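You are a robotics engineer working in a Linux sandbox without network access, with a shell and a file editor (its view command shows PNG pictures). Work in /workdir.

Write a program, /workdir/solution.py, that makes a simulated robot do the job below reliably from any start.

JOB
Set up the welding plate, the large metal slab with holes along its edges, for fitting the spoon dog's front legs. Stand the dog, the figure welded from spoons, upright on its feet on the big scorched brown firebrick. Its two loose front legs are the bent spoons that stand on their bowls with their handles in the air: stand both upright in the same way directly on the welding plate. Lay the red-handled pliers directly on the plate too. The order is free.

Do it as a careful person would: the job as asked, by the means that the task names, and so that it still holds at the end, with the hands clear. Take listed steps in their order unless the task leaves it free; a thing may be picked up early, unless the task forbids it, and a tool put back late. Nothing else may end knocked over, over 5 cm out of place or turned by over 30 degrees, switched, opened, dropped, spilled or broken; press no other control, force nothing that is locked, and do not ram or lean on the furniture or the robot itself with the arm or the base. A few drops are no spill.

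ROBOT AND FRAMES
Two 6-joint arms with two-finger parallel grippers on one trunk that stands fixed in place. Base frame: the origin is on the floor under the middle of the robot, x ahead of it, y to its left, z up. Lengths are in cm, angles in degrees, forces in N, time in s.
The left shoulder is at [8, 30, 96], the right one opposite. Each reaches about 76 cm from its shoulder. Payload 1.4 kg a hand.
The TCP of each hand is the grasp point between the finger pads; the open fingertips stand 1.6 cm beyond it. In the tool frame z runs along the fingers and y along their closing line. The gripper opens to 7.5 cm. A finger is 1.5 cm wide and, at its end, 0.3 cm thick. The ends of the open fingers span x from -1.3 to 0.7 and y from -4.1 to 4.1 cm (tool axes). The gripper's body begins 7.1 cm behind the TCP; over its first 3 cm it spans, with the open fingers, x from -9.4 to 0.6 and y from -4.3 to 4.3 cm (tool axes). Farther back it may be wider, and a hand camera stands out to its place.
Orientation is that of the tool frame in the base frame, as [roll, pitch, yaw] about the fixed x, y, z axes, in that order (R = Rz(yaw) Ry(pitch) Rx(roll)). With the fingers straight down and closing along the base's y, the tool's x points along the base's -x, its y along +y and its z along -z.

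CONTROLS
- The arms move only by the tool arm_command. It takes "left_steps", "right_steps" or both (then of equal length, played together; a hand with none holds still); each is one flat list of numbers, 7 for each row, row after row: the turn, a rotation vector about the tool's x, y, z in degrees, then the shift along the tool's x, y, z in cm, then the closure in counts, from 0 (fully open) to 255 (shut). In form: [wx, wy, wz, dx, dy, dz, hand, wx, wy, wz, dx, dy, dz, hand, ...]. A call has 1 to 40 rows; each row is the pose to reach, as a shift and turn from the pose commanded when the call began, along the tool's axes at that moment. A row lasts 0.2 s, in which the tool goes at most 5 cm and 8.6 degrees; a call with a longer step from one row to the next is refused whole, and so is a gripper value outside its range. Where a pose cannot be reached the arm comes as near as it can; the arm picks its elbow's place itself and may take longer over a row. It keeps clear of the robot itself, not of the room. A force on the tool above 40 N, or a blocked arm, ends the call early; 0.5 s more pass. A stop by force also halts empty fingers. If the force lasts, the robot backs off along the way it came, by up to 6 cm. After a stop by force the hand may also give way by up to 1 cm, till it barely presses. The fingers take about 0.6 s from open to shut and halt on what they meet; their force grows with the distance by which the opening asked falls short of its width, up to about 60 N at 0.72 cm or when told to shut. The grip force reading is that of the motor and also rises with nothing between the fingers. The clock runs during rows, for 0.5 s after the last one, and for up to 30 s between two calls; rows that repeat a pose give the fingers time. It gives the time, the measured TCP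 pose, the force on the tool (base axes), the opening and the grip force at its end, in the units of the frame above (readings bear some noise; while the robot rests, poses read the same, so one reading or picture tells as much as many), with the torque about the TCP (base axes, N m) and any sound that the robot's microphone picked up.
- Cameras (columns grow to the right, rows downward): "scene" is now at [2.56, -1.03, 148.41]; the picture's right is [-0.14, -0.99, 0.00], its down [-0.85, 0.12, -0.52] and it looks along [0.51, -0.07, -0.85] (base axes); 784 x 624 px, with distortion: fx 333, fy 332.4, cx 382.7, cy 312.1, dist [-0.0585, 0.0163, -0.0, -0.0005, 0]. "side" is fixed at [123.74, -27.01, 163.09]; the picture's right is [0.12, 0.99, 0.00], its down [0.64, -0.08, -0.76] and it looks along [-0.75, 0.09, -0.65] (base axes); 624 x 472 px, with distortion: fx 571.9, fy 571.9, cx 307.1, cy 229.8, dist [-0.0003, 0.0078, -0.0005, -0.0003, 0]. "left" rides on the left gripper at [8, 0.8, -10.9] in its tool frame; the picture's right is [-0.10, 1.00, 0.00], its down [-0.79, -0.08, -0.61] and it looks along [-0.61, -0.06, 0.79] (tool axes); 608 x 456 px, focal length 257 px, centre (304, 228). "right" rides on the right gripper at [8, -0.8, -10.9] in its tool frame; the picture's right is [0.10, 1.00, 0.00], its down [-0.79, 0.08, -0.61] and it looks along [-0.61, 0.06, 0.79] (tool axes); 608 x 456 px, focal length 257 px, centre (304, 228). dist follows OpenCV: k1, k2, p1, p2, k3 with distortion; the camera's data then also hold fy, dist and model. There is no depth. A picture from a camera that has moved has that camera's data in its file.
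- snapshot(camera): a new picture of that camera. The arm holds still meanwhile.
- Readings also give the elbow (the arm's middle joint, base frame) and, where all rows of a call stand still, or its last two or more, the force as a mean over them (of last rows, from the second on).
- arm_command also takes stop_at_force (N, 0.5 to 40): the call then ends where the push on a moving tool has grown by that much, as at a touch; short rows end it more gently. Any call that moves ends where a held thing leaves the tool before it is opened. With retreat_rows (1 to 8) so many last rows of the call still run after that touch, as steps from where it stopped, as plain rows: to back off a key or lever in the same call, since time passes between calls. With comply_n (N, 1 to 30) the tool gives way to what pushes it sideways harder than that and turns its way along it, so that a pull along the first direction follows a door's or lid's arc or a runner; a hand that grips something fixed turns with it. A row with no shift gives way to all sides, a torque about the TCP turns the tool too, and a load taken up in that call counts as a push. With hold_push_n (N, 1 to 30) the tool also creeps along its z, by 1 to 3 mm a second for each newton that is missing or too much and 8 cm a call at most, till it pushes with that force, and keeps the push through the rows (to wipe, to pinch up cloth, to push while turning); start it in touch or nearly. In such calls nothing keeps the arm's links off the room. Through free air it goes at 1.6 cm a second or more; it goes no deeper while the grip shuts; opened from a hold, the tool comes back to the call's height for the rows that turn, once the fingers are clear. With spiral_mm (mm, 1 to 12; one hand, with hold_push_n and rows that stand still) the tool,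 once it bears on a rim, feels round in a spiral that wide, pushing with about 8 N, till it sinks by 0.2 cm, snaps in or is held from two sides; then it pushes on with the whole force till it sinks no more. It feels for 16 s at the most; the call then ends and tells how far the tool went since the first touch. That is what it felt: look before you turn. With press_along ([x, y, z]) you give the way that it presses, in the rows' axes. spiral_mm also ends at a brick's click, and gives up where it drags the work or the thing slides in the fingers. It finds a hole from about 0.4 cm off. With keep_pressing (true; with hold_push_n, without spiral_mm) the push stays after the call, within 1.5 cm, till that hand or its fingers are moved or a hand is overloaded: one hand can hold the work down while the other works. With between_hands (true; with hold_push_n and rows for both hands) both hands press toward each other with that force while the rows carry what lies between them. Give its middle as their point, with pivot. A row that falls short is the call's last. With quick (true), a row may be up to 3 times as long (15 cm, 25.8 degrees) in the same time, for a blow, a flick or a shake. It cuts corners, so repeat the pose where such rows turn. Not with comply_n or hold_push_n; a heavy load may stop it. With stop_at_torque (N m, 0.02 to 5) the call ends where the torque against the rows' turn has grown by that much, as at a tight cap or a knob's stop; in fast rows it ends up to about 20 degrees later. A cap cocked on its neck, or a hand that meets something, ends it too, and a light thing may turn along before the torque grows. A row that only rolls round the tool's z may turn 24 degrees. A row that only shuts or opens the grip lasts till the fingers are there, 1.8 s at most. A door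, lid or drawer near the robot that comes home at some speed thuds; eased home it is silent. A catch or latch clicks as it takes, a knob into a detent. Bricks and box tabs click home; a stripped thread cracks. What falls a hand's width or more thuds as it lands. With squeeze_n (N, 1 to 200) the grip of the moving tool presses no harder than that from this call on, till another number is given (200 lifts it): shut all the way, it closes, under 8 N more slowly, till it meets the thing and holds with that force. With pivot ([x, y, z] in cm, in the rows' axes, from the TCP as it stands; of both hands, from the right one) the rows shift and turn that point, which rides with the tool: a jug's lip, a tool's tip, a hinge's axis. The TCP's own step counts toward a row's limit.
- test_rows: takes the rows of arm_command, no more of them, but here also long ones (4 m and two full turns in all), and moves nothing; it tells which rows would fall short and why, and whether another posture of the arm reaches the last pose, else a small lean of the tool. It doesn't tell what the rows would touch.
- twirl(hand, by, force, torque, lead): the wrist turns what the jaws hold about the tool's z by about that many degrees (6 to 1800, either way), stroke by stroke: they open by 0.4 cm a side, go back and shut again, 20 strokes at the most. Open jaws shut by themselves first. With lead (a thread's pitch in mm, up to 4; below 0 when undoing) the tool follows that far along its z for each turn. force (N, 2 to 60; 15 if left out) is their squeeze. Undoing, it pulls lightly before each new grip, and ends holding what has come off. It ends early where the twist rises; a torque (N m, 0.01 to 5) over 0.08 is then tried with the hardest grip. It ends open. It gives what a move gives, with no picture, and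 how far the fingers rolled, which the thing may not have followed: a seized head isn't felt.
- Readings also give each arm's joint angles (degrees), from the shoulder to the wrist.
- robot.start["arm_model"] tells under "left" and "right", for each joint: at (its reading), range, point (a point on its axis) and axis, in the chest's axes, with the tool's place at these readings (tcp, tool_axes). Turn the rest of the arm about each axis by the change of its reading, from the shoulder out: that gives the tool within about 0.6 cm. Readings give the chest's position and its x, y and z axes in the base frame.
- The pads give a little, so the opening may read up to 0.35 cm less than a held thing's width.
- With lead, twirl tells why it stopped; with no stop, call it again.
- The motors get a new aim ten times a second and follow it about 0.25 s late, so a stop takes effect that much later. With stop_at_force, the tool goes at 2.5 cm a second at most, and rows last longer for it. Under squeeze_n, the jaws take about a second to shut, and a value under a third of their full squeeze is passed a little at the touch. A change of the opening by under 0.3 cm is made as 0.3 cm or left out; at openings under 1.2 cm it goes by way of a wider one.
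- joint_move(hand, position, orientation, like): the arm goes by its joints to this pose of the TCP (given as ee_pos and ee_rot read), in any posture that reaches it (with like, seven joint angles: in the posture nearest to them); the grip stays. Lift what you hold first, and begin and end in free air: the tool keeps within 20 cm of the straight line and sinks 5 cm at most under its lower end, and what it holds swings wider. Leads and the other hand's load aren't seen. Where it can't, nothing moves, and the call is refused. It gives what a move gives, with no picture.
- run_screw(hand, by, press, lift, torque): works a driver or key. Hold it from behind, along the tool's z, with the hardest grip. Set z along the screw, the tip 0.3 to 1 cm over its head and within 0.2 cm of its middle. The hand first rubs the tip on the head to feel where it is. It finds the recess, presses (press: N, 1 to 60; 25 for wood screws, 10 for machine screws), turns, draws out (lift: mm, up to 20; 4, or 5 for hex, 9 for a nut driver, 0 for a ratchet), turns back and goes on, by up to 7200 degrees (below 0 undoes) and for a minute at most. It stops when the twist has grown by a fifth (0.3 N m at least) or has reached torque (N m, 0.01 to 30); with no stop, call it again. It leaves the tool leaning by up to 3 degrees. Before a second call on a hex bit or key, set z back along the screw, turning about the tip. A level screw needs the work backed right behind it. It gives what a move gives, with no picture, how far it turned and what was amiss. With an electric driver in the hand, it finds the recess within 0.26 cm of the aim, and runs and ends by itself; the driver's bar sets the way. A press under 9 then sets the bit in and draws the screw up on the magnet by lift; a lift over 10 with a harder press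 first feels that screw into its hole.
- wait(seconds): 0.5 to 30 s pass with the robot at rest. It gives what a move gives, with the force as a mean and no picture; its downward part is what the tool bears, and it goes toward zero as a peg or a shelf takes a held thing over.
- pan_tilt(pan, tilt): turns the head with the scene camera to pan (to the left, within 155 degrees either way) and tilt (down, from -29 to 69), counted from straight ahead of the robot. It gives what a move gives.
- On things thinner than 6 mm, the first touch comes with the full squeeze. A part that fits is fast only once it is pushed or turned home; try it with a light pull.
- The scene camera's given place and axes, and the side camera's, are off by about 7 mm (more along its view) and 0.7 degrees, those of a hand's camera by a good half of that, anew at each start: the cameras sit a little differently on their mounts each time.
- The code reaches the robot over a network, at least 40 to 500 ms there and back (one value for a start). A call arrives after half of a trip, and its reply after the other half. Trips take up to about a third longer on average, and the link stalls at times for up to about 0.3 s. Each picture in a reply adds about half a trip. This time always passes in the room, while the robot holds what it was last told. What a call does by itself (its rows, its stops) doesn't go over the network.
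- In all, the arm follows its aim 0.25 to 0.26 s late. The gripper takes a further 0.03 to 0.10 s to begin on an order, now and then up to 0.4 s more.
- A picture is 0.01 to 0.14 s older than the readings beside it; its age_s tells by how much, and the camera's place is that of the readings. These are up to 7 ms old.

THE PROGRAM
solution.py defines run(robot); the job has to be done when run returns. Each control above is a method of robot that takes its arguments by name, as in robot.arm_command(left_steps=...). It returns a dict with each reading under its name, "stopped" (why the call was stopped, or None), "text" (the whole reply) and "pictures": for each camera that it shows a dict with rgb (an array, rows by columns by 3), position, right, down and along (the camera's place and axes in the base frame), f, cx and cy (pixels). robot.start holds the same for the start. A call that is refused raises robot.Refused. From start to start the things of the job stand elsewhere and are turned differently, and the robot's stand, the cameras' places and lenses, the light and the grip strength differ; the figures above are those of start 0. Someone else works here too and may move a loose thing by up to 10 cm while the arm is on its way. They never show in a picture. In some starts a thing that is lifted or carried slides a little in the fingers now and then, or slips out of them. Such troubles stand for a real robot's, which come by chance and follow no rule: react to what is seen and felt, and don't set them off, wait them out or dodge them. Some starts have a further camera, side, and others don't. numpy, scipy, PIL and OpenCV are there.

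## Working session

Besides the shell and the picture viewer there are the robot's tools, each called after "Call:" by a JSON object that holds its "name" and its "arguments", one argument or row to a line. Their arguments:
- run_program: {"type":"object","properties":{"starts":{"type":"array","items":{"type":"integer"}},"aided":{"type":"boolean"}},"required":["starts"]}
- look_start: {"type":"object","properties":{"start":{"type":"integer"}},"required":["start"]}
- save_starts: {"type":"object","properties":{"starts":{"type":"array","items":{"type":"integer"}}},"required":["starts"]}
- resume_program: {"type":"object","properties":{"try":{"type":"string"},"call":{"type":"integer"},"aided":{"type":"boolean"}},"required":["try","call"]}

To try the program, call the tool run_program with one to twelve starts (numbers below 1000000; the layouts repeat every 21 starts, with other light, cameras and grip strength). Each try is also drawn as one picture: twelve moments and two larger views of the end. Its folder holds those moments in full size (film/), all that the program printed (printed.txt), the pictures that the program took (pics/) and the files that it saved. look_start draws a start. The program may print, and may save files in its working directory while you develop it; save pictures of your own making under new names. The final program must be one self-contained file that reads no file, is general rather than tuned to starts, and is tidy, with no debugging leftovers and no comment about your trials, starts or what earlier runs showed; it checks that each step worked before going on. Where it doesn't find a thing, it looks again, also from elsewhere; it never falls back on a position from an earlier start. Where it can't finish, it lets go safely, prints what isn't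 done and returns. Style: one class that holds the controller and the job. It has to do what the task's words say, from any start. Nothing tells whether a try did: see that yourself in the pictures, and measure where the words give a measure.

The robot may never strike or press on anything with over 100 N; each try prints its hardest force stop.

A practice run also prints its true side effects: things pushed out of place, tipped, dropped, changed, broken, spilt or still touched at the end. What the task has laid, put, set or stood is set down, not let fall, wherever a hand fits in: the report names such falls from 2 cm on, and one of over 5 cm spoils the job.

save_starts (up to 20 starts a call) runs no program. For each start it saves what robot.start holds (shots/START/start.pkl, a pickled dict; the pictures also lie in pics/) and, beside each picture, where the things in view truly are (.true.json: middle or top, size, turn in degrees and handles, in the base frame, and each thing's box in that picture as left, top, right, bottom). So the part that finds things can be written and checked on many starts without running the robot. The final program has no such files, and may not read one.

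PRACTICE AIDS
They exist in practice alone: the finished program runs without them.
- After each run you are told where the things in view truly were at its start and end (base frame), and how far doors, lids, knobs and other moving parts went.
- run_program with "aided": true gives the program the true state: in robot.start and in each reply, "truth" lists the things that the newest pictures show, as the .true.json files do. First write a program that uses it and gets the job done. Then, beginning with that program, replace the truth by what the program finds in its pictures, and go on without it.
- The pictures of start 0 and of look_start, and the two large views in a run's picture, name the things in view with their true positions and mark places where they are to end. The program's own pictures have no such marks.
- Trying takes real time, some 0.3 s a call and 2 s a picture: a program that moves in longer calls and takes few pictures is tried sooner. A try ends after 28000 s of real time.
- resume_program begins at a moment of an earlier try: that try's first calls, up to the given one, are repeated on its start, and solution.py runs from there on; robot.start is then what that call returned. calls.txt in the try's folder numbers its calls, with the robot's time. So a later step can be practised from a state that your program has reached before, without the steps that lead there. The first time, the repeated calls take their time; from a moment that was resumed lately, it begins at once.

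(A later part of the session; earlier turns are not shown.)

```bash
cd /workdir; cat src/p3_shapes.py src/p4_hand.py src/p4b_grasps.py
```

```text
# ---------------------------------------------------------------- shapes

# A strip is a list of (x, y, z, half width) with its width along y; a dome is an egg-shaped
# half ellipsoid (a whole one if closed). Each thing's origin is on the ground beneath it.
Strip = namedtuple('Strip', 'path half_thickness colour weight', defaults=(.1, 'grey', 1.))
Dome = namedtuple('Dome', 'centre radii rotation closed weight', defaults=((0, 0, 0), False, 1.))
Rim = namedtuple('Rim', 'corners colour weight')
Outline = namedtuple('Outline', 'points tangents outwards weights signs colours')

BOWL = (3.53, 1.98, .55)
BOWL_TAPER = .15
BRICK_HEIGHT = 3.
BRICK_TOP = np.array([[11., 4.1], [-2.3, 8.9], [-13.5, -2.5], [5.7, -9.7]])
PLATE_THICKNESS = 2.
PLATE_TOP = np.array([[15.45, 28.7], [-15.45, 28.7], [-15.45, -28.7], [15.45, -28.7]])
PLATE_HOLES = np.array([[x, y, 0] for x in (-13.95, 13.95) for y in (20.76, 6.62, -7.82, -23.25)])


def mirrored(*parts):
    """The parts together with their mirror images across the thing's middle plane."""
    def image(part):
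        if isinstance(part, Strip):
            return part._replace(path=np.multiply(part.path, (1, -1, 1, 1)))
        if isinstance(part, Rim):
            return part._replace(corners=np.multiply(part.corners, (1, -1, 1))[::-1])
        return part._replace(centre=np.multiply(part.centre, (1, -1, 1)), rotation=np.multiply(part.rotation, (-1, 1, -1)))

    return [*parts, *map(image, parts)]


LEG_SHAPE = [Dome((0, 0, 0), BOWL),
             Strip([(3.75, 0, .5, .25), (4.05, 0, 1.6, .22), (3.93, 0, 3.5, .24), (3.38, 0, 7, .5),
                    (2.82, 0, 10.3, .7), (2.62, 0, 11.9, .4)], weight=.8)]
DOG_SHAPE = mirrored(
    Dome((0, 3.15, 0), BOWL, (0, 0, -6)),
    Strip([(3.8, 2.7, .7, .25), (4.8, 2.5, 2.4, .2), (2.2, 1.65, 7.9, .6), (3.8, 1., 11.7, .65)], weight=.6),
    Dome((-11.3, 1.95, 14.35), (2.1, 1.4, .5), (-12, 96, 0), True, .4)) + [
    Strip([(2.8, 0, 10.85, .56), (-8., 0, 9.3, .25), (-10., 0, 11.35, .25)], weight=.8),
    Strip([(3.6, 0, 10.7, .3), (4.8, 0, 11.3, .2), (5.9, 0, 13, .28), (6.4, 0, 15.5, .55), (6.75, 0, 18.2, .62)],
          weight=.5),
    Dome((-14.2, 0, 11.3), (3.6, 2.05, 1.), (0, -6, 0), True, .6)]
BRICK_SHAPE = [Rim(np.c_[BRICK_TOP[[2, 3, 0, 1]], [BRICK_HEIGHT] * 4], 'brown', 1.),
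               Rim(np.c_[BRICK_TOP[[0, 1, 2, 3, 0]], [BRICK_HEIGHT] * 5], 'grey', .7)]
CLAMP_SHAPE = [Strip([(1., 0, 3.6, 1.), (-7., 0, 7.5, 1.)], .45, 'dark'),
               Strip([(.1, 0, .55, 1.), (-8.9, 0, .6, 1.)], .45, 'dark'),
               Strip([(1., 0, 3.6, 1.), (7., 0, 3.2, 1.)], .3, weight=.5),
               Rim([(-7.2, .7, 7.6), (-7.2, -.7, 7.6)], 'dark', 2.)]
PLIERS_HINGE = pose((5.3, 0, 0))


def handle_swing(angle):
    """How a handle of the pliers moves when it turns about the hinge."""
    return PLIERS_HINGE @ standing(0, 0, 0, -angle) @ inverse(PLIERS_HINGE)


def pliers_shape(gape):
    """The pliers, opened by an angle."""
    def swung(*points):
        points = np.array(points, float)
        return np.c_[apply(handle_swing(gape / 2), points[:, :3]), points[:, 3:]]

    return [Strip([(3.3, 0, .75, 1.3), (5.5, 0, .75, 1.25), (7.3, 0, .75, .95 + gape / 57), (8.5, 0, .75, .55 + gape / 36)],
                  .45, weight=.5)] + mirrored(
        Strip(swung((1.4, 1.4, .8, .85), (-1.5, 1.88, .8, .62), (-5, 2.1, .8, .56), (-8.5, 2., .8, .56)), .75, 'red'),
        Strip(swung((1.7, 1.3, .8, .4), (3.3, .8, .8, .4)), .4, weight=.4),
        Rim(swung((1.6, .8, .9), (1.6, 2., .9)), 'red', 1.5),
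        Rim(swung((-8.7, 2.4, .9), (-8.7, 1.6, .9)), 'red', 1.5))


# The outer and inner edge of the finger on the tool's +y side when it is fully open.
FINGER_OUTLINE = np.array([(.65, 5.32, -3.19), (.65, 4.52, -1.24), (.65, 4.1, 1.6),
                           (.65, 3.75, 1.6), (-.31, 3.75, 1.42), (-2.54, 3.75, -1.29)])


def resampled(path, spacing):
    """Evenly spread points on a polyline (with any further columns), and its direction there."""
    path = np.asarray(path, float)
    steps = np.diff(path[:, :3], axis=0)
    run = np.r_[0, np.cumsum(np.linalg.norm(steps, axis=1))]
    count = max(int(run[-1] / spacing), 2)
    places = (np.arange(count) + .5) * run[-1] / count
    return (np.stack([np.interp(places, run, column) for column in path.T], 1),
            unit(steps)[np.searchsorted(run, places) - 1])


def egg(dome, directions):
    """Points of the unit sphere carried onto a dome."""
    points = directions * dome.radii
    points[:, 1] *= 1 + BOWL_TAPER * directions[:, 0]
    return points @ turn(*dome.rotation).T + dome.centre


def body(parts):
    """Balls (x, y, z, radius) that cover the domes and strips of a shape."""
    balls = [np.zeros((0, 4))]
    angle = np.radians(np.arange(0, 360, 22.5))
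    ring = np.c_[np.cos(angle), np.sin(angle), 0 * angle]
    for part in parts:
        if isinstance(part, Dome):
            points = egg(part, np.vstack([.9 * ring, .45 * ring[::2]]))
            balls.append(np.c_[points, np.full(len(points), .3 + .4 * part.closed)])
        elif isinstance(part, Strip):
            spine, _ = resampled(part.path, .9)
            balls.append(np.c_[spine[:, :3], np.maximum(spine[:, 3], .3)])
    return np.vstack(balls)


def outline(parts, eye, thinnest, spacing=.6):
    """Samples of the edges that a shape shows to an eye in its own frame. Strips are drawn no
    thinner than a blurred picture shows them. A sign of 1 means darker inside, -1 a stronger
    colour inside, and 0 either."""
    pieces = []
    for part in parts:
        if isinstance(part, Dome):
            toward = unit((eye - part.centre) @ turn(*part.rotation) / part.radii)
            side = unit(np.cross(UP, toward))
            count = int(3 * (part.radii[0] + part.radii[1]) / spacing)
            angle = (np.arange(count)[:, None] + .5) * 2 * np.pi / count
            far = np.cross(toward, side)
            near = far if part.closed else np.cross(UP, side)
            points = egg(part, np.cos(angle) * side + np.sin(angle) * np.where(np.sin(angle) > 0, far, near))
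            tangents = unit(np.roll(points, -1, 0) - np.roll(points, 1, 0))
            pieces.append((points, tangents, unit(points - part.centre), part.weight, 0 if part.closed else 1, 'grey'))
        elif isinstance(part, Strip):
            spine, tangents = resampled(part.path, spacing * 1.5)
            outward = unit(np.cross(tangents, eye - spine[:, :3]))
            face = unit(np.cross(tangents, [0, 1, 0]))
            half = np.hypot(spine[:, 3] * (outward * np.cross(face, tangents)).sum(1),
                            part.half_thickness * (outward * face).sum(1))
            for side in (outward, -outward):
                pieces.append((spine[:, :3] + side * np.maximum(half, thinnest)[:, None], tangents, side,
                               part.weight, 0 if part.colour == 'grey' else -1, part.colour))
        else:
            points, tangents = resampled(part.corners, spacing * 1.5)
            pieces.append((points, tangents, np.cross(tangents, UP), part.weight,
                           0 if part.colour == 'grey' else -1, part.colour))
    counts = [len(piece[0]) for piece in pieces]
    columns = list(zip(*pieces))
    return Outline(*map(np.vstack, columns[:3]), *(np.repeat(column, counts) for column in columns[3:]))


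def edge_support(view, edges, frames, sigma):
    """For each pose of a stack and each edge sample, from -1 to 1, how well the picture shows it."""
    pixels = project(view, apply(frames, edges.points))
    middle = frames[len(frames) // 2]
    along, outward = (project(view, apply(middle, edges.points + .1 * way)) - pixels[len(frames) // 2]
                      for way in (edges.tangents, edges.outwards))
    along = unit(along).astype(np.float32)
    normal = along[:, ::-1] * np.float32([1, -1])
    normal *= np.sign((normal * outward).sum(1, keepdims=True))
    support = np.zeros(pixels.shape[:2], np.float32)
    for colour in set(edges.colours):
        chosen = edges.colours == colour
        gradient = sample(slopes(view, colour, sigma), pixels[:, chosen])
        step, clutter = (gradient[..., 0] * way[chosen, 0] + gradient[..., 1] * way[chosen, 1] for way in (normal, along))
        sign = edges.signs[chosen].astype(np.float32)
        step = np.where(sign > 0, np.maximum(step, -.4 * step), np.where(sign < 0, -step, np.abs(step)))
        support[:, chosen] = (step - np.abs(clutter)) / (np.abs(step) + np.abs(clutter) + .2)
    return support


def shape_score(views, parts, frames, sigma, spacing=.6):
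    """The mean edge support of a shape in views, for a stack of poses that lie close together.
    Edges count where they are in sight, and the less the smaller the picture shows them."""
    middle = frames[len(frames) // 2]
    total, weight = 0, .15
    for view in views:
        eye = apply(inverse(middle), view.frame[:3, 3])
        scale = view.focal[0] / np.linalg.norm(eye)
        edges = outline(parts, eye, (sigma + .4) / scale, spacing)
        in_sight = look_up(view, view.hidden, apply(middle, edges.points), 1) == 0
        weights = edges.weights / edges.weights.sum() * min(scale / 5, 2) * in_sight
        total, weight = total + edge_support(view, edges, frames, sigma) @ weights, weight + weights.sum()
    return total / weight


def candidates(views, parts, rest, places, sigma, spacing, count):
    """The poses at which a shape, resting in a given way, fits blurred pictures best, no two alike."""
    found = []
    tiles = np.unique(places[:, :2] // 14, axis=0, return_inverse=True)[1].ravel()
    for tile, yaw in itertools.product(np.unique(tiles), range(0, 360, 12)):
        frames = np.tile(standing(0, 0, 0, yaw) @ rest, ((tiles == tile).sum(), 1, 1))
        frames[:, :3, 3] += places[tiles == tile]
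        scores = shape_score(views, parts, frames, sigma, spacing)
        found += [(scores[i], frames[i]) for i in np.argsort(-scores)[:5]]
    chosen = []
    for _, frame in sorted(found, key=lambda entry: -entry[0]):
        if len(chosen) < count and not any(alike(frame, other, 2, 30) for other in chosen):
            chosen.append(frame)
    return chosen


def nudged_stack(frame, twists, pivot):
    """A pose moved by each of many twists, which are given in its own axes about a pivot."""
    moves = np.tile(np.eye(4), (len(twists), 1, 1))
    moves[:, :3, :3] = Rotation.from_rotvec(twists[:, :3], degrees=True).as_matrix()
    moves[:, :3, 3] = twists[:, 3:] + pivot - moves[:, :3, :3] @ pivot
    return frame @ moves


def climb(score, frame, spread, sigmas, rng, pivot=np.zeros(3), stiffness=0., count=160):
    """Raises score(poses, sigma) by a narrowing random search from blurred to sharp pictures.
    spread is the first search range of the twist; stiffness holds the pose near its start."""
    best, scale = np.zeros(6), np.asarray(spread, float)
    pull = stiffness / np.where(scale > 0, scale, 1) ** 2
    for sigma in sigmas:
        for _ in range(3):
            twists = best + rng.normal(size=(count, 6)) * scale * rng.choice([.3, 1], (count, 1))
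            twists[count // 2] = best
            values = score(nudged_stack(frame, twists, pivot), sigma) - twists ** 2 @ pull
            best, scale = twists[values.argmax()], scale * .72
    return values.max(), nudged_stack(frame, best[None], pivot)[0]


FINGER_BALLS = 8


def hand_balls(opening):
    """Balls (x, y, z, radius) in the tool frame that cover the fingers, the gripper and its camera."""
    fingers = [(x, side * (opening / 2 + y), z, radius) for side in (1, -1) for x, y, z, radius in (
        (-.3, .1, .9, .8), (-.6, .3, -.8, 1.2), (-1.4, .5, -3., 1.9), (-2.2, .6, -5.5, 2.7))]
    body = [(x, y, -8.6, 2.4) for x in (-1.5, -7.) for y in (-3., 0., 3.)]
    return np.array(fingers + body + [(-4.4, 0, -12.5, 3.4), (-4.4, 0, -16.6, 4.), (1.5, 0, -11.5, 1.6),
                                      (4.7, 0, -11.5, 1.6), (8.7, 0, -11.6, 2.6)])


def arm_balls(hand, tool, opening):
    """The centres and radii of balls that cover an arm, for one tool pose or a stack."""
    arm, balls = posture(hand, tool), hand_balls(opening)
    shoulder, elbow, forearm_end, wrist = (arm.points[..., i, :] for i in (1, 2, 3, 4))
    links = [*np.linspace(shoulder, elbow, 6), *np.linspace(arm.corner, forearm_end, 7),
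             (forearm_end + wrist) / 2, wrist - 5 * arm.axes[..., 4, :]]
    return (np.concatenate([apply(tool, balls[:, :3]), np.stack(links, -2)], -2),
            np.r_[balls[:, 3], [5.5] * 6, [4.5] * 9])


def finger_edges(opening):
    """The outline samples of both fingers in the tool frame."""
    points, tangents = resampled(FINGER_OUTLINE - [0, (FULL_OPENING - opening) / 2, 0], .12)
    eye = CAMERA_IN_TOOL['left'][:3, 3] * [1, 0, 1]
    outwards = unit(np.cross(tangents, points - eye))
    both = [np.vstack([part, part * [1, -1, 1]]) for part in (points, tangents, outwards)]
    ones = np.ones(len(both[0]))
    return Outline(*both, ones, ones, np.full(len(ones), 'grey'))


# ---------------------------------------------------------------- the things and how to hold them

# frame is the tool's pose on the thing, widths are what the shut fingers may read on it,
# and twist is how the thing moves as they shut.
Grasp = namedtuple('Grasp', 'frame opening widths cost twist', defaults=(np.eye(4),))
# How a thing is searched for: grid and edge spacing in cm, blur in pixels, the least
# local contrast at its place and the least score that counts as found.
Search = namedtuple('Search', 'grid spacing sigma contrast score')
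# rests are the poses in which the thing can come to lie on level ground, the proper one first.
Model = namedtuple('Model', 'parts balls search grasps rests')

FINGERTIPS = np.array([(x, y, z) for y in (-.6, .6) for x, z in ((.65, 1.6), (-.31, 1.42))])
STANDOFF = 7.
LIFT = 3.


def leg_grasps():
    """The faces of the handle; by its thin edges it would squirt out. A hand that comes
    somewhat askew turns the leg as it shuts."""
    point = pose((2.97, 0, 9.4))
    for side, lean, skew in itertools.product((90, 270), (25, 35, 45, 55), (0, 22, -22)):
        twist = point @ standing(0, 0, 0, skew) @ inverse(point)
        yield Grasp(twist @ point @ pose(rotation=turn(0, -9.6, 0) @ pointing(side, lean)) @ pose((0, 0, .3)),
                    3.8, (.03, .6), abs(lean - 35) / 100 + abs(skew) / 50, twist)


def dog_grasps():
    """The faces of the tail; held by the tail's edges, the dog would swing head down."""
    for side, lean in itertools.product((90, 270), (30, 40, 48, 55, 62)):
        yield Grasp(pose((6.46, 0, 15.9), turn(0, 7, 0) @ pointing(side, lean)) @ pose((0, 0, 1)),
                    4., (.03, .6), abs(lean - 50) / 100)


def pliers_grasps(gape):
    """One handle, near the middle of the pliers, with the hand leaning in from that side."""
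    for sign, side, lean, roll in itertools.product((1, -1), (0, 180), (-33, -15, 20, 42), (0, 12, 23)):
        rotation = turn(0, 0, -5 * sign) @ turn(-sign * roll, 0, 0) @ pointing(side, lean)
        yield Grasp(handle_swing(sign * gape / 2) @ pose((-1.4, 1.88 * sign, .8), rotation),
                    2.9, (.8, 2.2), roll / 60 + .2 * (lean > 0))


def make_model(parts, search, grasps=(), fallen=()):
    return Model(parts, body(parts), search, list(grasps), [np.eye(4), *fallen])


LEG = make_model(LEG_SHAPE, Search(.5, 1., 1.3, .15, .19), leg_grasps())
# The forms that each thing may have, the usual one first.
MODELS = {
    'brick': [make_model(BRICK_SHAPE, Search(1.3, 1.5, 2.5, 0., .22))],
    'dog': [make_model(DOG_SHAPE, Search(.8, 1.8, 1.8, .15, .18), dog_grasps())],
    'pliers': [make_model(pliers_shape(gape), Search(.8, 1.3, 1.8, .13, .3), pliers_grasps(gape))
               for gape in (0, 5, 10, 15, 20, 25)],
    'clamp': [make_model(CLAMP_SHAPE, Search(.8, 1.5, 2., .16, .3))],
    'first leg': [LEG],
    'second leg': [LEG],
}


def footprint(model, rest):
    """The points of a resting thing that have to lie over its support: all that is low, and its middle."""
    points = apply(rest, model.balls[:, :3])
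    return np.vstack([points[points[:, 2] < 1][::2], (points.min(0) + points.max(0)) / 2])


def grasps_at_rest(model, rest):
    """The grasps that come from above on a resting thing, drawn back till the fingertips clear the ground."""
    for grasp in model.grasps:
        tool = rest @ grasp.frame
        if tool[2, 2] < -.4:
            back = min(apply(tool, FINGERTIPS)[:, 2].min(), 0) / tool[2, 2]
            if back < 1.7:
                yield grasp._replace(frame=grasp.frame @ pose((0, 0, -back)))
```

```bash
cd /workdir; cat src/p5_class.py
```

```text
# ---------------------------------------------------------------- the job

BENCH_HEIGHT = 85.
HEAD_AIMS = ((-8, 52), (-25, 50), (12, 50), (-8, 40))
# At rest the hands leave the head's view free, and their cameras see the bench from both sides.
REST = {'left': pose((36, 37, 109), pointing(-25, 32)), 'right': pose((36, -45, 109), pointing(20, 34))}
LOOKOUTS = {'left': (pose((38, 24, 108), pointing(-10, 25)), pose((42, 14, 110), pointing(-45, 30))),
            'right': (pose((38, -32, 110), pointing(0, 30)), pose((40, -16, 111), pointing(35, 33)))}

# Where the unknowns lie in the calibration state, and how far each may be expected to be off.
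HEAD, PLATE = np.arange(0, 6), np.arange(6, 10)
JOINTS = {'left': np.arange(10, 16), 'right': np.arange(28, 34)}
MOUNT = {hand: JOINTS[hand] + 6 for hand in HANDS}
SLACK = {hand: JOINTS[hand] + 12 for hand in HANDS}
SLACK_SPREAD = np.array([.25] * 3 + [.12] * 3)
STATE_SPREAD = np.r_[[.45] * 3, .4, .4, .6, 20, 20, .4, 20,
                     np.tile(np.r_[.9, .9, .9, 1.5, 1.5, 2.5, [.3] * 3, .25, .25, .35, SLACK_SPREAD], 2)]


SUPPORTS = {'dog': 'brick', 'first leg': 'plate', 'second leg': 'plate', 'pliers': 'plate'}
MOST_ATTEMPTS = 7
ARM_ZONE = 70.
STOPOVER_COST = 2.
RULED_OUT = 10.
RADII = (80, 54, 48, 42, 36)
Fit = namedtuple('Fit', 'score frame model')
Sighting = namedtuple('Sighting', 'frame views')
Move = namedtuple('Move', 'cost name hand grasp goal goals costs')


def best_fit(fits):
    return max(fits, key=lambda fit: fit.score, default=Fit(0, None, None))


def risk_of(gap, comfortable):
    """Nothing from a comfortable gap on, 1 where the gap closes, and ruled out beyond that."""
    return np.clip(1 - gap / comfortable, 0, 2) ** 2 + RULED_OUT * (gap < 0)


def least(costs):
    """The least of several arrays of costs, place by place."""
    return np.min(costs, 0) if costs else np.inf


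def reach_risk(hand, tool):
    return 1.5 * risk_of(reach_margin(hand, tool) - .4, 2.8)


def drawn_in(hand, tool, distance, rise):
    """A pose, or a stack of them, shifted toward an arm's base and upward."""
    result = tool.copy()
    result[..., :3, 3] += distance * unit((ARM_BASE[hand] - tool[..., :3, 3]) * [1, 1, 0]) + rise * UP
    return result


class Trouble(Exception):
    """A step did not work out."""


class Slip(Trouble):
    """The held thing has left the fingers."""


class PlateSetter:
    """Calibrates the robot, finds the things and moves them to their places."""

    def __init__(self, robot):
        self.robot = robot
        self.readings = robot.start
        self.rng = np.random.default_rng(0)
        self.state = np.zeros(len(STATE_SPREAD))
        self.covariance = np.diag(STATE_SPREAD ** 2)
        self.commanded = {hand: self.read_pose(hand) for hand in HANDS}
        self.closure = dict.fromkeys(HANDS, 0)
        self.overview = None
        self.things = {}
        self.models = {name: forms[0] for name, forms in MODELS.items()}
        self.unseen = set(MODELS)
        self.dropped = set()
        self.doubted = set()
        self.sightings = {}
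        self.odds = np.zeros((1, 4))
        self.hold = self.load = None
        self.attempts = dict.fromkeys(SUPPORTS, 0)

    # ------------------------------------------------------------ calibration

    def read_pose(self, hand):
        rotation = Rotation.from_euler('xyz', self.readings[hand + '_ee_rot'], degrees=True)
        return pose(self.readings[hand + '_ee_pos'], rotation.as_matrix())

    def opening(self, hand):
        return self.readings[hand + '_gripper_width']

    def tool_pose(self, hand):
        """Where the tool truly is."""
        reading = self.read_pose(hand)
        return nudge(reading, joint_effect(hand, reading) @ self.state[JOINTS[hand]] + self.state[SLACK[hand]])

    def reading_for(self, hand, tool):
        """What the arm reads when the tool truly is at a pose."""
        reading = tool
        for _ in range(2):
            reading = nudge(tool, -joint_effect(hand, reading) @ self.state[JOINTS[hand]] - self.state[SLACK[hand]])
        return reading

    @staticmethod
    def head_view(raw, state):
        return raw._replace(frame=raw.frame @ nudge(np.eye(4), state[HEAD]))

    @staticmethod
    def camera_mount(hand, state):
        return CAMERA_IN_TOOL[hand] @ nudge(np.eye(4), state[MOUNT[hand]])

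    def plate_pose(self, state=None):
        x, y, z, yaw = (self.state if state is None else state)[PLATE]
        return standing(x, y, BENCH_HEIGHT + PLATE_THICKNESS + z, yaw)

    def fused(self, misfit, unknowns, start=None):
        """The state and covariance that also explain misfit(state), an array of pixel errors in
        units of their noise. Starting from a given state, outliers get little weight."""
        prior = np.linalg.inv(self.covariance)
        state = (self.state if start is None else start).copy()
        for round_ in range(4):
            errors = misfit(state)
            jacobian = np.zeros((errors.size, len(state)))
            for index in unknowns:
                probe = state.copy()
                probe[index] += .01
                jacobian[:, index] = (misfit(probe) - errors).ravel() / .01
            weights = np.repeat(1 / (1 + (errors ** 2).sum(1)), 2)
            if start is None and round_ == 0:
                weights[:] = 1
            information = prior + jacobian.T @ (jacobian * weights[:, None])
            state -= np.linalg.solve(information, prior @ (state - self.state) + jacobian.T @ (weights * errors.ravel()))
        return state, np.linalg.inv(information)

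    def find_holes(self, view):
        """Pixels of the round dark spots that could be the plate's holes."""
        cell = .2
        x, y = np.meshgrid(np.arange(20, 100, cell), np.arange(-90, 70, cell), indexing='ij')
        pixels = project(view, np.dstack([x, y, np.full_like(x, self.plate_pose()[2, 3])]))
        top = sample(np.where(view.hidden, np.float32(0), channel(view, 'grey')), pixels)
        ring = disc(8) - np.pad(disc(6), 2)
        darkness = cv2.erode(blurred(top, 1), ring) - blurred(top, 2)
        peaks = np.argwhere((darkness > .4) & (darkness == cv2.dilate(darkness, disc(5))) & (top > 0))
        spots = []
        for i, j in sorted(peaks, key=lambda peak: -darkness[tuple(peak)])[:25]:
            window = np.s_[max(i - 6, 0):i + 7, max(j - 6, 0):j + 7]
            brightness = np.exp(top[window])
            weights = np.clip(.7 - brightness / np.percentile(brightness, 80), 0, .3)
            if 25 < weights.sum() / .3 < 80:
                spots.append((pixels[window] * weights[..., None]).sum((0, 1)) / weights.sum())
        return np.array(spots).reshape(-1, 2)

    def locate_plate(self, raw):
        """Finds the plate by the pattern of its holes and calibrates the head camera on it."""
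        view = self.head_view(raw, self.state)
        pixels = self.find_holes(view)
        if len(pixels) < 4:
            return False
        spots = at_height(view, pixels, self.plate_pose()[2, 3])[:, :2] @ [1, 1j]
        holes = PLATE_HOLES[:, :2] @ [1, 1j]
        best = 0
        for a, b in itertools.combinations(range(len(spots)), 2):
            for i, j in itertools.permutations(range(len(holes)), 2):
                factor = (spots[b] - spots[a]) / (holes[j] - holes[i])
                if abs(abs(factor) - 1) < .04:
                    centre = spots[a] - factor * holes[i]
                    gaps = np.abs((centre + factor * holes)[:, None] - spots)
                    merit = np.clip(1 - gaps.min(1) ** 2, 0, 1).sum()
                    if merit > best:
                        best, match = merit, (centre, factor, gaps.min(1) < 1, gaps.argmin(1))
        if best < 4.3:
            return False
        centre, factor, seen, spot = match
        self.state[PLATE[[0, 1, 3]]] = centre.real, centre.imag, np.degrees(np.angle(factor))
        loose = PLATE[[0, 1, 3]]
        self.covariance[loose], self.covariance[:, loose] = 0, 0
        self.covariance[loose, loose] = STATE_SPREAD[loose] ** 2
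        self.state, self.covariance = self.fused(
            lambda state: (project(self.head_view(raw, state), apply(self.plate_pose(state), PLATE_HOLES[seen]))
                           - pixels[spot[seen]]) / .5, np.r_[HEAD, PLATE])
        return True

    def plate_corners(self):
        return apply(self.plate_pose(), np.c_[PLATE_TOP, np.zeros(4)])[:, :2]

    def ground_level(self):
        return self.plate_pose()[2, 3] - PLATE_THICKNESS

    def ground_points(self, view, pixels):
        """Where rays meet the bare plate or bench, and whether it is the plate."""
        height = self.plate_pose()[2, 3]
        on_plate = inside_by(self.plate_corners(), at_height(view, pixels, height)) > 0
        return at_height(view, pixels, height - PLATE_THICKNESS * ~on_plate), on_plate

    def calibrate_fingers(self, hand, raw):
        """Tells from the fingers' outlines how the camera sits on the hand."""
        view = raw._replace(frame=self.camera_mount(hand, self.state), hidden=np.zeros_like(raw.hidden), cache={})
        edges = finger_edges(self.opening(hand))
        doubt = np.sqrt(np.diag(self.covariance)[MOUNT[hand][3]])
        _, found = climb(lambda frames, sigma: edge_support(view, edges, frames, sigma).mean(1), np.eye(4),
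                         [.3, .3, .3, .3, .3, .3], (3, 2, 1.2, .8) if doubt > .15 else (2, 1.2, .8), self.rng)
        support = edge_support(view, edges, found[None], .8)[0]
        if min(half.mean() for half in np.split(support, 2)) > .4:
            marks = edges.points[np.linspace(0, len(support) - 1, 8).astype(int)]
            pixels = project(view, apply(found, marks))
            self.state, self.covariance = self.fused(
                lambda state: project(raw._replace(frame=self.camera_mount(hand, state)), marks) - pixels, MOUNT[hand])

    def mask_gripper(self, hand, raw):
        """Marks the fingers and the gripper's body in a hand picture."""
        view = raw._replace(frame=self.camera_mount(hand, self.state))
        finger = np.vstack([(.65, 6.1, -6.), FINGER_OUTLINE, (-4.6, 3.75, -3.9), (-6., 3.75, -7.)])
        finger -= [0, (FULL_OPENING - self.opening(hand)) / 2, 0]
        body = np.array([(x, y, z) for x, z in ((0., -5.2), (.65, -10.)) for y in (-6.2, 6.2)])
        for part in (finger, finger * [1, -1, 1]):
            cv2.fillPoly(raw.hidden, [project(view, part).astype(np.int32)], 1)
        cv2.fillConvexPoly(raw.hidden, cv2.convexHull(project(view, body).astype(np.int32)), 1)
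        raw.hidden[:] = cv2.dilate(raw.hidden, disc(3))

    def calibrate_hand(self, hand, raw):
        """Finds the hand camera's true pose by matching the bench's texture to the overview.
        Gives the calibrated view, and whether the match succeeded."""
        reading = raw.frame @ inverse(CAMERA_IN_TOOL[hand])
        effect = joint_effect(hand, reading)
        slack = SLACK[hand]
        self.state[slack], self.covariance[slack], self.covariance[:, slack] = 0, 0, 0
        self.covariance[slack, slack] = SLACK_SPREAD ** 2

        def hand_view(state):
            return raw._replace(
                frame=nudge(reading, effect @ state[JOINTS[hand]] + state[slack]) @ self.camera_mount(hand, state))

        rows, columns = raw.hidden.shape
        grid = np.dstack(np.meshgrid(np.arange(columns), np.arange(rows)))
        seen = grain(cv2.pyrDown(channel(raw, 'grey')))
        doubt = np.sqrt(np.trace(effect[:3] @ self.covariance[np.ix_(JOINTS[hand], JOINTS[hand])] @ effect[:3].T))
        state = self.state
        for reach in (22, 7, 3) if doubt > 1.5 else (7, 3):
            view, head = hand_view(state), self.head_view(self.overview, state)
            source = project(head, self.ground_points(view, grid)[0])
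            usable = (sample(self.bare, source) > 0) & (rays(view, grid)[..., 2] < -.25) & (raw.hidden == 0)
            expected = grain(cv2.pyrDown(sample(channel(head, 'grey'), source)))
            origins, pixels = (2 * half_size for half_size in match_patches(expected, seen, usable[::2, ::2], reach))
            if len(origins) > 12 and reach > 3:
                keep = agreeing(rays(view, origins), rays(view, pixels), .015, self.rng)
                origins, pixels = origins[keep], pixels[keep]
            if len(origins) <= 12:
                return hand_view(self.state), False
            points, on_plate = self.ground_points(view, origins)
            marks = project(head, points)

            def misfit(state):
                heights = self.plate_pose(state)[2, 3] - PLATE_THICKNESS * ~on_plate
                points = at_height(self.head_view(self.overview, state), marks, heights)
                return (project(hand_view(state), points) - pixels) / 1.5

            state, covariance = self.fused(misfit, np.r_[HEAD, PLATE[2], JOINTS[hand], MOUNT[hand], slack],
                                           state if reach == 3 else None)
        matched = (np.linalg.norm(misfit(state), axis=1) < 1).sum() > 15
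        if matched:
            self.state, self.covariance = state, covariance
        return hand_view(self.state), matched

    # ------------------------------------------------------------ seeing

    def snapshot(self, camera):
        return make_view(self.robot.snapshot(camera=camera)['pictures'][camera])

    def hand_look(self, hand):
        """A calibrated picture of a hand's camera."""
        raw = self.snapshot(hand)
        if self.closure[hand] < 200:
            self.calibrate_fingers(hand, raw)
        self.mask_gripper(hand, raw)
        return self.calibrate_hand(hand, raw)

    def head_snapshot(self):
        """A picture of the head camera with the arms masked."""
        raw = self.snapshot('scene')
        view = self.head_view(raw, self.state)
        for hand in HANDS:
            centres, radii = arm_balls(hand, self.tool_pose(hand), self.opening(hand))
            blot(raw.hidden, view, np.c_[centres, 1.1 * radii + .5], 1)
        return raw

    def surface_masks(self, view):
        """Splits a picture of the work area into bare surface and clutter, which is dark or coloured."""
        rows, columns = view.hidden.shape
        points, _ = self.ground_points(view, np.dstack(np.meshgrid(np.arange(columns), np.arange(rows))))
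        grey = blurred(channel(view, 'grey'), .8)
        near = (np.abs(points[..., 0] - 65) < 45) & (np.abs(points[..., 1]) < 75) & (view.hidden == 0)
        light = near & (grey > np.percentile(grey[near], 85) - .9)
        tint = np.log(blurred(view.rgb.astype(np.float32), 1) + 20)
        tint = tint - tint.mean(-1, keepdims=True)
        coloured = np.linalg.norm(tint - np.median(tint[light], 0), axis=-1) > .12
        level = cv2.medianBlur(np.uint8(grey * 40), 41) / 40
        odd = (np.abs(grey - level) > .55) | (grey < np.median(grey[light]) - 1.1)
        clutter = cv2.morphologyEx(np.uint8((odd | coloured) & near), cv2.MORPH_CLOSE, disc(2))
        blot(clutter, view, np.c_[apply(self.plate_pose(), PLATE_HOLES), np.full(len(PLATE_HOLES), 1.3)], 0)
        return np.uint8(near & (clutter == 0)), clutter

    def set_overview(self, raw):
        """Keeps a head picture as the map of the bench."""
        self.overview = raw
        self.bare, self.clutter = self.surface_masks(self.head_view(raw, self.state))
```

```bash
cd /workdir; cat src/p6_survey.py src/p7_plan.py
```

```text
    # ------------------------------------------------------------ finding the things

    def slabs(self):
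        """The outline and height of the bench's part in reach, of the plate and of the brick."""
        plate = self.plate_corners()
        front = plate[:, 0].min() - 2
        slabs = {'bench': (np.array([[front, -65], [80, -65], [80, 52], [front, 52]]), self.ground_level()),
                 'plate': (plate, self.plate_pose()[2, 3])}
        if 'brick' in self.things:
            top = apply(self.things['brick'], np.c_[BRICK_TOP, [BRICK_HEIGHT] * 4])
            slabs['brick'] = top[:, :2], top[0, 2]
        return slabs

    def ground_under(self, points):
        """The height of what lies beneath points."""
        heights = self.ground_level()
        for corners, top in self.slabs().values():
            heights = np.where(inside_by(corners, points) > 0, top, heights)
        return heights

    def rest_of(self, name):
        """The one of a thing's resting poses that is nearest to how it lies."""
        return max(self.models[name].rests, key=lambda rest: rest[2, :3] @ self.things[name][2, :3])

    def balls_of(self, name, frame=None):
        balls = self.models[name].balls
        return np.c_[apply(self.things[name] if frame is None else frame, balls[:, :3]), balls[:, 3]]

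    def balls_apart_from(self, name=None):
        return np.vstack([self.balls_of(other) for other in self.things if other != name] + [np.zeros(4)])

    def fit(self, model, views, frame, spread=(0, 0, 6, .6, .6, 0), sigmas=(1.6, 1.), count=60, stiffness=0.):
        """The best fit near a pose; the spread is in base axes."""
        origin = pose(frame[:3, 3])
        rest = inverse(origin) @ frame
        score, found = climb(lambda frames, sigma: shape_score(views, model.parts, frames @ rest, sigma),
                             origin, spread, sigmas, self.rng, stiffness=stiffness, count=count)
        return Fit(score, found @ rest, model)

    def search(self, name, model, rest, views, around=None):
        """The best fit of a resting thing near a pose or anywhere in reach, apart from the other things."""
        head, how = views[0], model.search
        places = np.mgrid[25:80:how.grid, -65:52:how.grid].reshape(2, -1).T
        if around is not None:
            places = places[np.linalg.norm(places - around[:2, 3], axis=1) < 13]
        places = np.c_[places, self.ground_under(places)][inside_by(self.slabs()['bench'][0], places) > 0]
        grey = channel(head, 'grey')
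        contrast = np.sqrt(blurred((blurred(grey, .8) - blurred(grey, 5)) ** 2, head.focal[0] / 65))
        places = places[look_up(head, contrast, places, 0) >= how.contrast]
        taken = cKDTree(self.balls_apart_from(name)[:, :3])
        places = places[taken.query(places)[0] > 1.5]
        starts = candidates(views if model is LEG else [head], model.parts, rest, places,
                            how.sigma, how.spacing, 24 if around is None else 8)
        fits = [self.fit(model, views, start) for start in starts]
        return best_fit(self.novelty(name, fit) for fit in fits if taken.query(fit.frame[:3, 3])[0] > 1.5)

    def novelty(self, name, fit):
        """A fit without the part of its score that the place had while the thing was seen elsewhere."""
        earlier = self.sightings.get(name)
        if earlier is None or alike(fit.frame, earlier.frame, 2.5, 30):
            return fit
        before = self.fit(fit.model, earlier.views, fit.frame, (0, 0, 1, .15, .15, 0), (1.,), 20).score
        return fit._replace(score=fit.score - max(before - .08, 0))

    def best_form(self, name, views, frame):
        """The best fit of any of a thing's forms close to a pose."""
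        return best_fit(self.fit(form, views, frame, (0, 0, 3, .4, .4, 0), (1.6, 1., .9), 80) for form in MODELS[name])

    def find(self, name, views):
        """Finds a thing anew: as it was last seen or nearby, else in any form nearby, else anywhere."""
        model, forms, last = self.models[name], MODELS[name], self.things.get(name)
        needed = model.search.score
        found = best_fit([])
        if last is not None and name not in self.dropped:
            found = best_fit([self.best_form(name, views, last), self.search(name, model, self.rest_of(name), views, last)])
            if found.score >= .7 * needed and alike(found.frame, last, 1.2, 10):
                needed = 0
        if found.score < needed and last is not None:
            found = best_fit(self.search(name, form, rest, views, last) for form in forms[::2] for rest in form.rests)
        for form in forms[::3]:
            if found.score < needed:
                found = self.search(name, form, np.eye(4), views)
        self.note('found', name, found.score, found.frame)
        if found.score < needed:
            self.unseen.add(name)
            return
        _, self.things[name], self.models[name] = self.best_form(name, views, found.frame)
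        self.unseen.discard(name)

    def map_odds(self, head):
        """Marks where other odds and ends lie around."""
        mask = self.clutter.copy()
        blot(mask, head, self.balls_apart_from() + [0, 0, 0, .9], 0)
        for name, (corners, top) in list(self.slabs().items())[1:]:
            depth, blur = (BRICK_HEIGHT, 5) if name == 'brick' else (PLATE_THICKNESS, 3)
            rims = np.int32(project(head, np.vstack([np.c_[corners, [z] * 4] for z in (top, top - depth)])).round())
            sides = cv2.fillConvexPoly(np.zeros_like(mask), cv2.convexHull(rims), 1)
            if name == 'plate':
                cv2.fillConvexPoly(sides, rims[:4], 0)
            mask[cv2.dilate(sides, disc(blur)) > 0] = 0
        pixels = np.argwhere(cv2.morphologyEx(mask, cv2.MORPH_OPEN, np.ones((2, 2), np.uint8)))[:, ::-1]
        points = np.unique(np.round(self.ground_points(head, pixels)[0] * [2, 2, 10]), axis=0) / [2, 2, 10]
        points = np.vstack([points[inside_by(self.slabs()['bench'][0], points) > 0] + .4 * UP, np.zeros(3)])
        self.odds = np.c_[points, np.full(len(points), .2)]

    def hand_views(self, *hands):
        """The views of those hand cameras that could be calibrated."""
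        return [view for view, matched in map(self.hand_look, hands) if matched]

    def survey(self):
        """Brings the hands to rest and finds everything anew, from further places if need be."""
        for hand in HANDS:
            self.travel(hand, REST[hand])
        self.set_overview(self.head_snapshot())
        views = self.hand_views(*HANDS)
        views.insert(0, self.head_view(self.overview, self.state))
        for name in MODELS:
            self.find(name, views)
        for lookouts in zip(*LOOKOUTS.values()):
            missing = [name for name in MODELS if name in self.unseen]
            if missing:
                for hand, lookout in zip(HANDS, lookouts):
                    if self.arm_risk(hand, lookout) < 1:
                        self.travel(hand, lookout)
                        views += self.hand_views(hand)
                        self.travel(hand, REST[hand])
                for name in missing:
                    self.find(name, views)
        self.sightings.update({name: Sighting(self.things[name], views[:3]) for name in set(MODELS) - self.unseen})
        self.map_odds(views[0])

    def note(self, *what):
        pass


    # ------------------------------------------------------------ planning

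    def crowding(self, centres, radii, obstacles, floor=0., room=4.):
        """The risk that balls touch an obstacle, the odds and ends or a slab that is higher than a
        floor. The centres may be a stack of sets; the floor may differ from ball to ball."""
        risk = 0
        for balls, comfortable in ((obstacles, room), (self.odds, room / 3)):
            distances, nearest = cKDTree(balls[:, :3]).query(centres, distance_upper_bound=comfortable + 6)
            risk += risk_of((distances - np.r_[balls[:, 3], 0][nearest] - radii).min(-1), comfortable)
        for corners, top in self.slabs().values():
            gaps = np.maximum(-inside_by(corners, centres), centres[..., 2] - top) - radii
            risk += risk_of(np.where(top > floor + .5, gaps, np.inf).min(-1), 2)
        return risk

    def arm_risk(self, hand, tool, opening=FULL_OPENING, working_on=None, floor=0., load=None):
        """The risk of a tool pose, or of each in a stack. The arm may come close to the thing that
        it works on, and its fingers to that thing's floor. A load is that thing's pose in the tool."""
        other = HANDS[hand == 'left']
        centres, radii = arm_balls(hand, tool, opening)
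        if load is not None:
            balls = self.models[working_on].balls
            centres = np.concatenate([centres, apply(tool @ load, balls[:, :3])], -2)
            radii = np.r_[radii, balls[:, 3]]
        obstacles = np.vstack([self.balls_apart_from(working_on),
                               np.c_[arm_balls(other, self.tool_pose(other), FULL_OPENING)]])
        floors = np.where(np.arange(len(radii)) < FINGER_BALLS, floor, 0)
        return reach_risk(hand, tool) + self.crowding(centres, radii, obstacles, floors)

    def grasp_risks(self, name, hand, grasp, frames):
        """For a thing at each of some poses, the risk of coming to it or leaving it, and of lifting it."""
        tools = frames @ grasp.frame
        risks = reach_risk(hand, drawn_in(hand, tools, 1, LIFT)) / 2 + RULED_OUT * (reach_margin(hand, tools) < 0)
        free = risks < RULED_OUT
        floors = self.ground_under(frames[free, :3, 3])[:, None]
        risks[free] += np.max([self.arm_risk(hand, tools[free] @ pose((0, 0, -back)), grasp.opening, name, floors)
                               for back in (0, STANDOFF / 2, STANDOFF)], 0)
        return risks

    def route(self, hand, start, end, opening, working_on=None, load=None):
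        """The cost and the poses of the safest way between two tool poses. A load is not swung
        about, and is kept as low as may be."""
        distances = [np.linalg.norm((tool[:3, 3] - ARM_BASE[hand])[:2]) for tool in (start, end)]
        routes = []
        for rise, radius in itertools.product((0, 2, 4, 7, 11, 16), np.unique(np.minimum(RADII, max(distances)))):
            level = min(start[2, 3], end[2, 3]) + rise
            first, last = (drawn_in(hand, tool, max(distance - radius, 0), max(level - tool[2, 3], 0))
                           for tool, distance in zip((start, end), distances))
            across = sweep(hand, first, last) if load is None else line(first, last, 1.5)
            path = np.concatenate([line(start, first, 1.5), across, line(last, end, 1.5)])
            risks = self.arm_risk(hand, path, opening, working_on, load=load)
            blocked = risks >= RULED_OUT
            cost = np.minimum(risks, RULED_OUT).sum() / 10 + len(path) / 100 + RULED_OUT * blocked[3:].sum()
            if load is not None:
                points = apply(path @ load, self.models[working_on].balls[:, :3])
                cost += np.maximum(points[..., 2].min(1) - self.ground_under(points.mean(1)) - 5, 0).sum() / 80
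            routes.append((cost, path))
        return min(routes, key=lambda entry: entry[0])

    def spots(self, name, support, rest, step, turn_step):
        """Free poses for a resting thing on a slab, and how little each one is to be liked."""
        model = self.models[name]
        corners, top = self.slabs()[support]
        places = np.mgrid[25:80:step, -65:52:step].reshape(2, -1).T
        places = places[inside_by(corners, places) > 1]
        frames = np.repeat([standing(0, 0, top, yaw) for yaw in range(0, 360, turn_step)], len(places), 0)
        frames[:, :2, 3] = np.tile(places, (360 // turn_step, 1))
        costs = 2 * risk_of(inside_by(corners, apply(frames, footprint(model, rest))).min(-1) - 1, 3)
        frames, costs = frames[costs < RULED_OUT] @ rest, costs[costs < RULED_OUT]
        balls = model.balls[::3]
        costs += self.crowding(apply(frames, balls[:, :3]), balls[:, 3] + .7, self.balls_apart_from(name), top, 8)
        return frames[costs < RULED_OUT], costs[costs < RULED_OUT]

    def goal_choices(self, name, hand, grasp, goals, costs, count):
        """The best few goals for a thing that is held in a given way, each with its cost."""
        cosines = ((goals[:, :3, :3] * self.things[name][:3, :3]).sum((1, 2)) - 1) / 2
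        rough = costs + np.arccos(np.clip(cosines, -1, 1)) / 10
        best = np.argsort(rough + reach_risk(hand, goals @ grasp.frame))[:400]
        totals = rough[best] + self.grasp_risks(name, hand, grasp, goals[best])
        return [(totals[i], goals[best[i]]) for i in np.argsort(totals)[:count] if totals[i] < RULED_OUT]

    def ways_to_hold(self, name):
        return itertools.product(HANDS, grasps_at_rest(self.models[name], self.rest_of(name)))

    def ways_to_take(self, name):
        """The cost, hand and grasp of each way in which a thing can be taken where it is."""
        ways = [(grasp.cost + self.grasp_risks(name, hand, grasp, self.things[name][None])[0], hand, grasp)
                for hand, grasp in self.ways_to_hold(name)]
        return [way for way in ways if way[0] < RULED_OUT]

    def best_move(self, name, goals, costs):
        """The safest way for one arm to take a thing to one of some goals, or None."""
        moves = [Move(taking + cost, name, hand, grasp, goal, goals, costs)
                 for taking, hand, grasp in self.ways_to_take(name)
                 for cost, goal in self.goal_choices(name, hand, grasp, goals, costs, 2)]
        checked = []
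        for move in sorted(moves, key=lambda move: move.cost):
            if len(checked) < 5:
                hand, grasp = move.hand, move.grasp
                taking, leaving = (frame @ grasp.frame for frame in (self.things[name], move.goal))
                cost = (self.route(hand, REST[hand], taking @ pose((0, 0, -STANDOFF)), grasp.opening)[0]
                        + self.route(hand, drawn_in(hand, taking, 1, LIFT), drawn_in(hand, leaving, 1, LIFT),
                                     grasp.widths[1], name, inverse(grasp.frame))[0])
                if cost < RULED_OUT:
                    checked.append(move._replace(cost=move.cost + cost))
        return min(checked, key=lambda move: move.cost, default=None)

    def stopovers(self, name, goals, costs):
        """Spots to put a thing down on the way, with the cost of going on from there to a goal."""
        spots, own = map(np.concatenate, zip(*(self.spots(name, slab, self.rest_of(name), 2, 20)
                                               for slab in ('plate', 'bench'))))
        own += self.ground_under(spots[:, :3, 3]) < self.ground_level() + 1
        ways_on = [(grasp.cost + cost, hand, grasp) for hand, grasp in self.ways_to_hold(name)
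                   for cost, _ in self.goal_choices(name, hand, grasp, goals, costs, 1)]
        rough = own.copy()
        for ways in (self.ways_to_take(name), ways_on):
            spots, own, rough = (values[rough < RULED_OUT] for values in (spots, own, rough))
            rough += least([cost + reach_risk(hand, spots @ grasp.frame) for cost, hand, grasp in ways])
        best = np.argsort(rough)[:800]
        total = own[best] + least([cost + self.grasp_risks(name, hand, grasp, spots[best])
                                   for cost, hand, grasp in ways_on])
        return spots[best][total < RULED_OUT], total[total < RULED_OUT]

    def in_place(self, name):
        """Whether a thing has been seen standing properly, and wholly, on the support that the job names."""
        if name in self.unseen or SUPPORTS[name] not in self.slabs():
            return False
        frame, (corners, top) = self.things[name], self.slabs()[SUPPORTS[name]]
        return (tilt_of(frame) < 10 and abs(frame[2, 3] - top) < .5
                and inside_by(corners, apply(frame, footprint(self.models[name], np.eye(4)))).min() > 0)

    def room_left(self, name, frames):
        """How far a leg at a pose would stand outside the zone of the arm that is yet to bring the pliers."""
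        if self.models[name] is not LEG or 'pliers' in self.unseen or self.in_place('pliers'):
            return np.full(frames.shape[:-2], np.inf)
        base = min(ARM_BASE.values(), key=lambda base: np.linalg.norm(base - self.things['pliers'][:3, 3]))
        return np.linalg.norm(frames[..., :2, 3] - base[:2], axis=-1) - ARM_ZONE

    def goals(self, name):
        """The poses in which a thing may end, and their costs."""
        spots, costs = self.spots(name, SUPPORTS[name], np.eye(4), 1.5, 10)
        totals = costs + risk_of(self.room_left(name, spots) - 1.5, 10)
        free = totals < RULED_OUT
        return (spots[free], totals[free]) if free.any() else (spots, costs)

    def next_move(self):
        """The move to make next, straight to a goal or to a stopover; None if there is none."""
        for name, support in SUPPORTS.items():
            if self.unseen & {name, support} or self.attempts[name] >= MOST_ATTEMPTS:
                continue
            if self.in_place(name) and name not in self.dropped and self.room_left(name, self.things[name]) > 0:
                continue
            goals, costs = self.goals(name)
            moves = [self.best_move(name, goals, costs)]
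            detour = STOPOVER_COST * (1 + self.attempts[name] / 2)
            if not self.in_place(name) and (moves[0] is None or moves[0].cost > detour):
                spots, onward = self.stopovers(name, goals, costs)
                moves.append(self.best_move(name, spots, onward + detour))
            if any(moves):
                return min(filter(None, moves), key=lambda move: move.cost)
        return None
```

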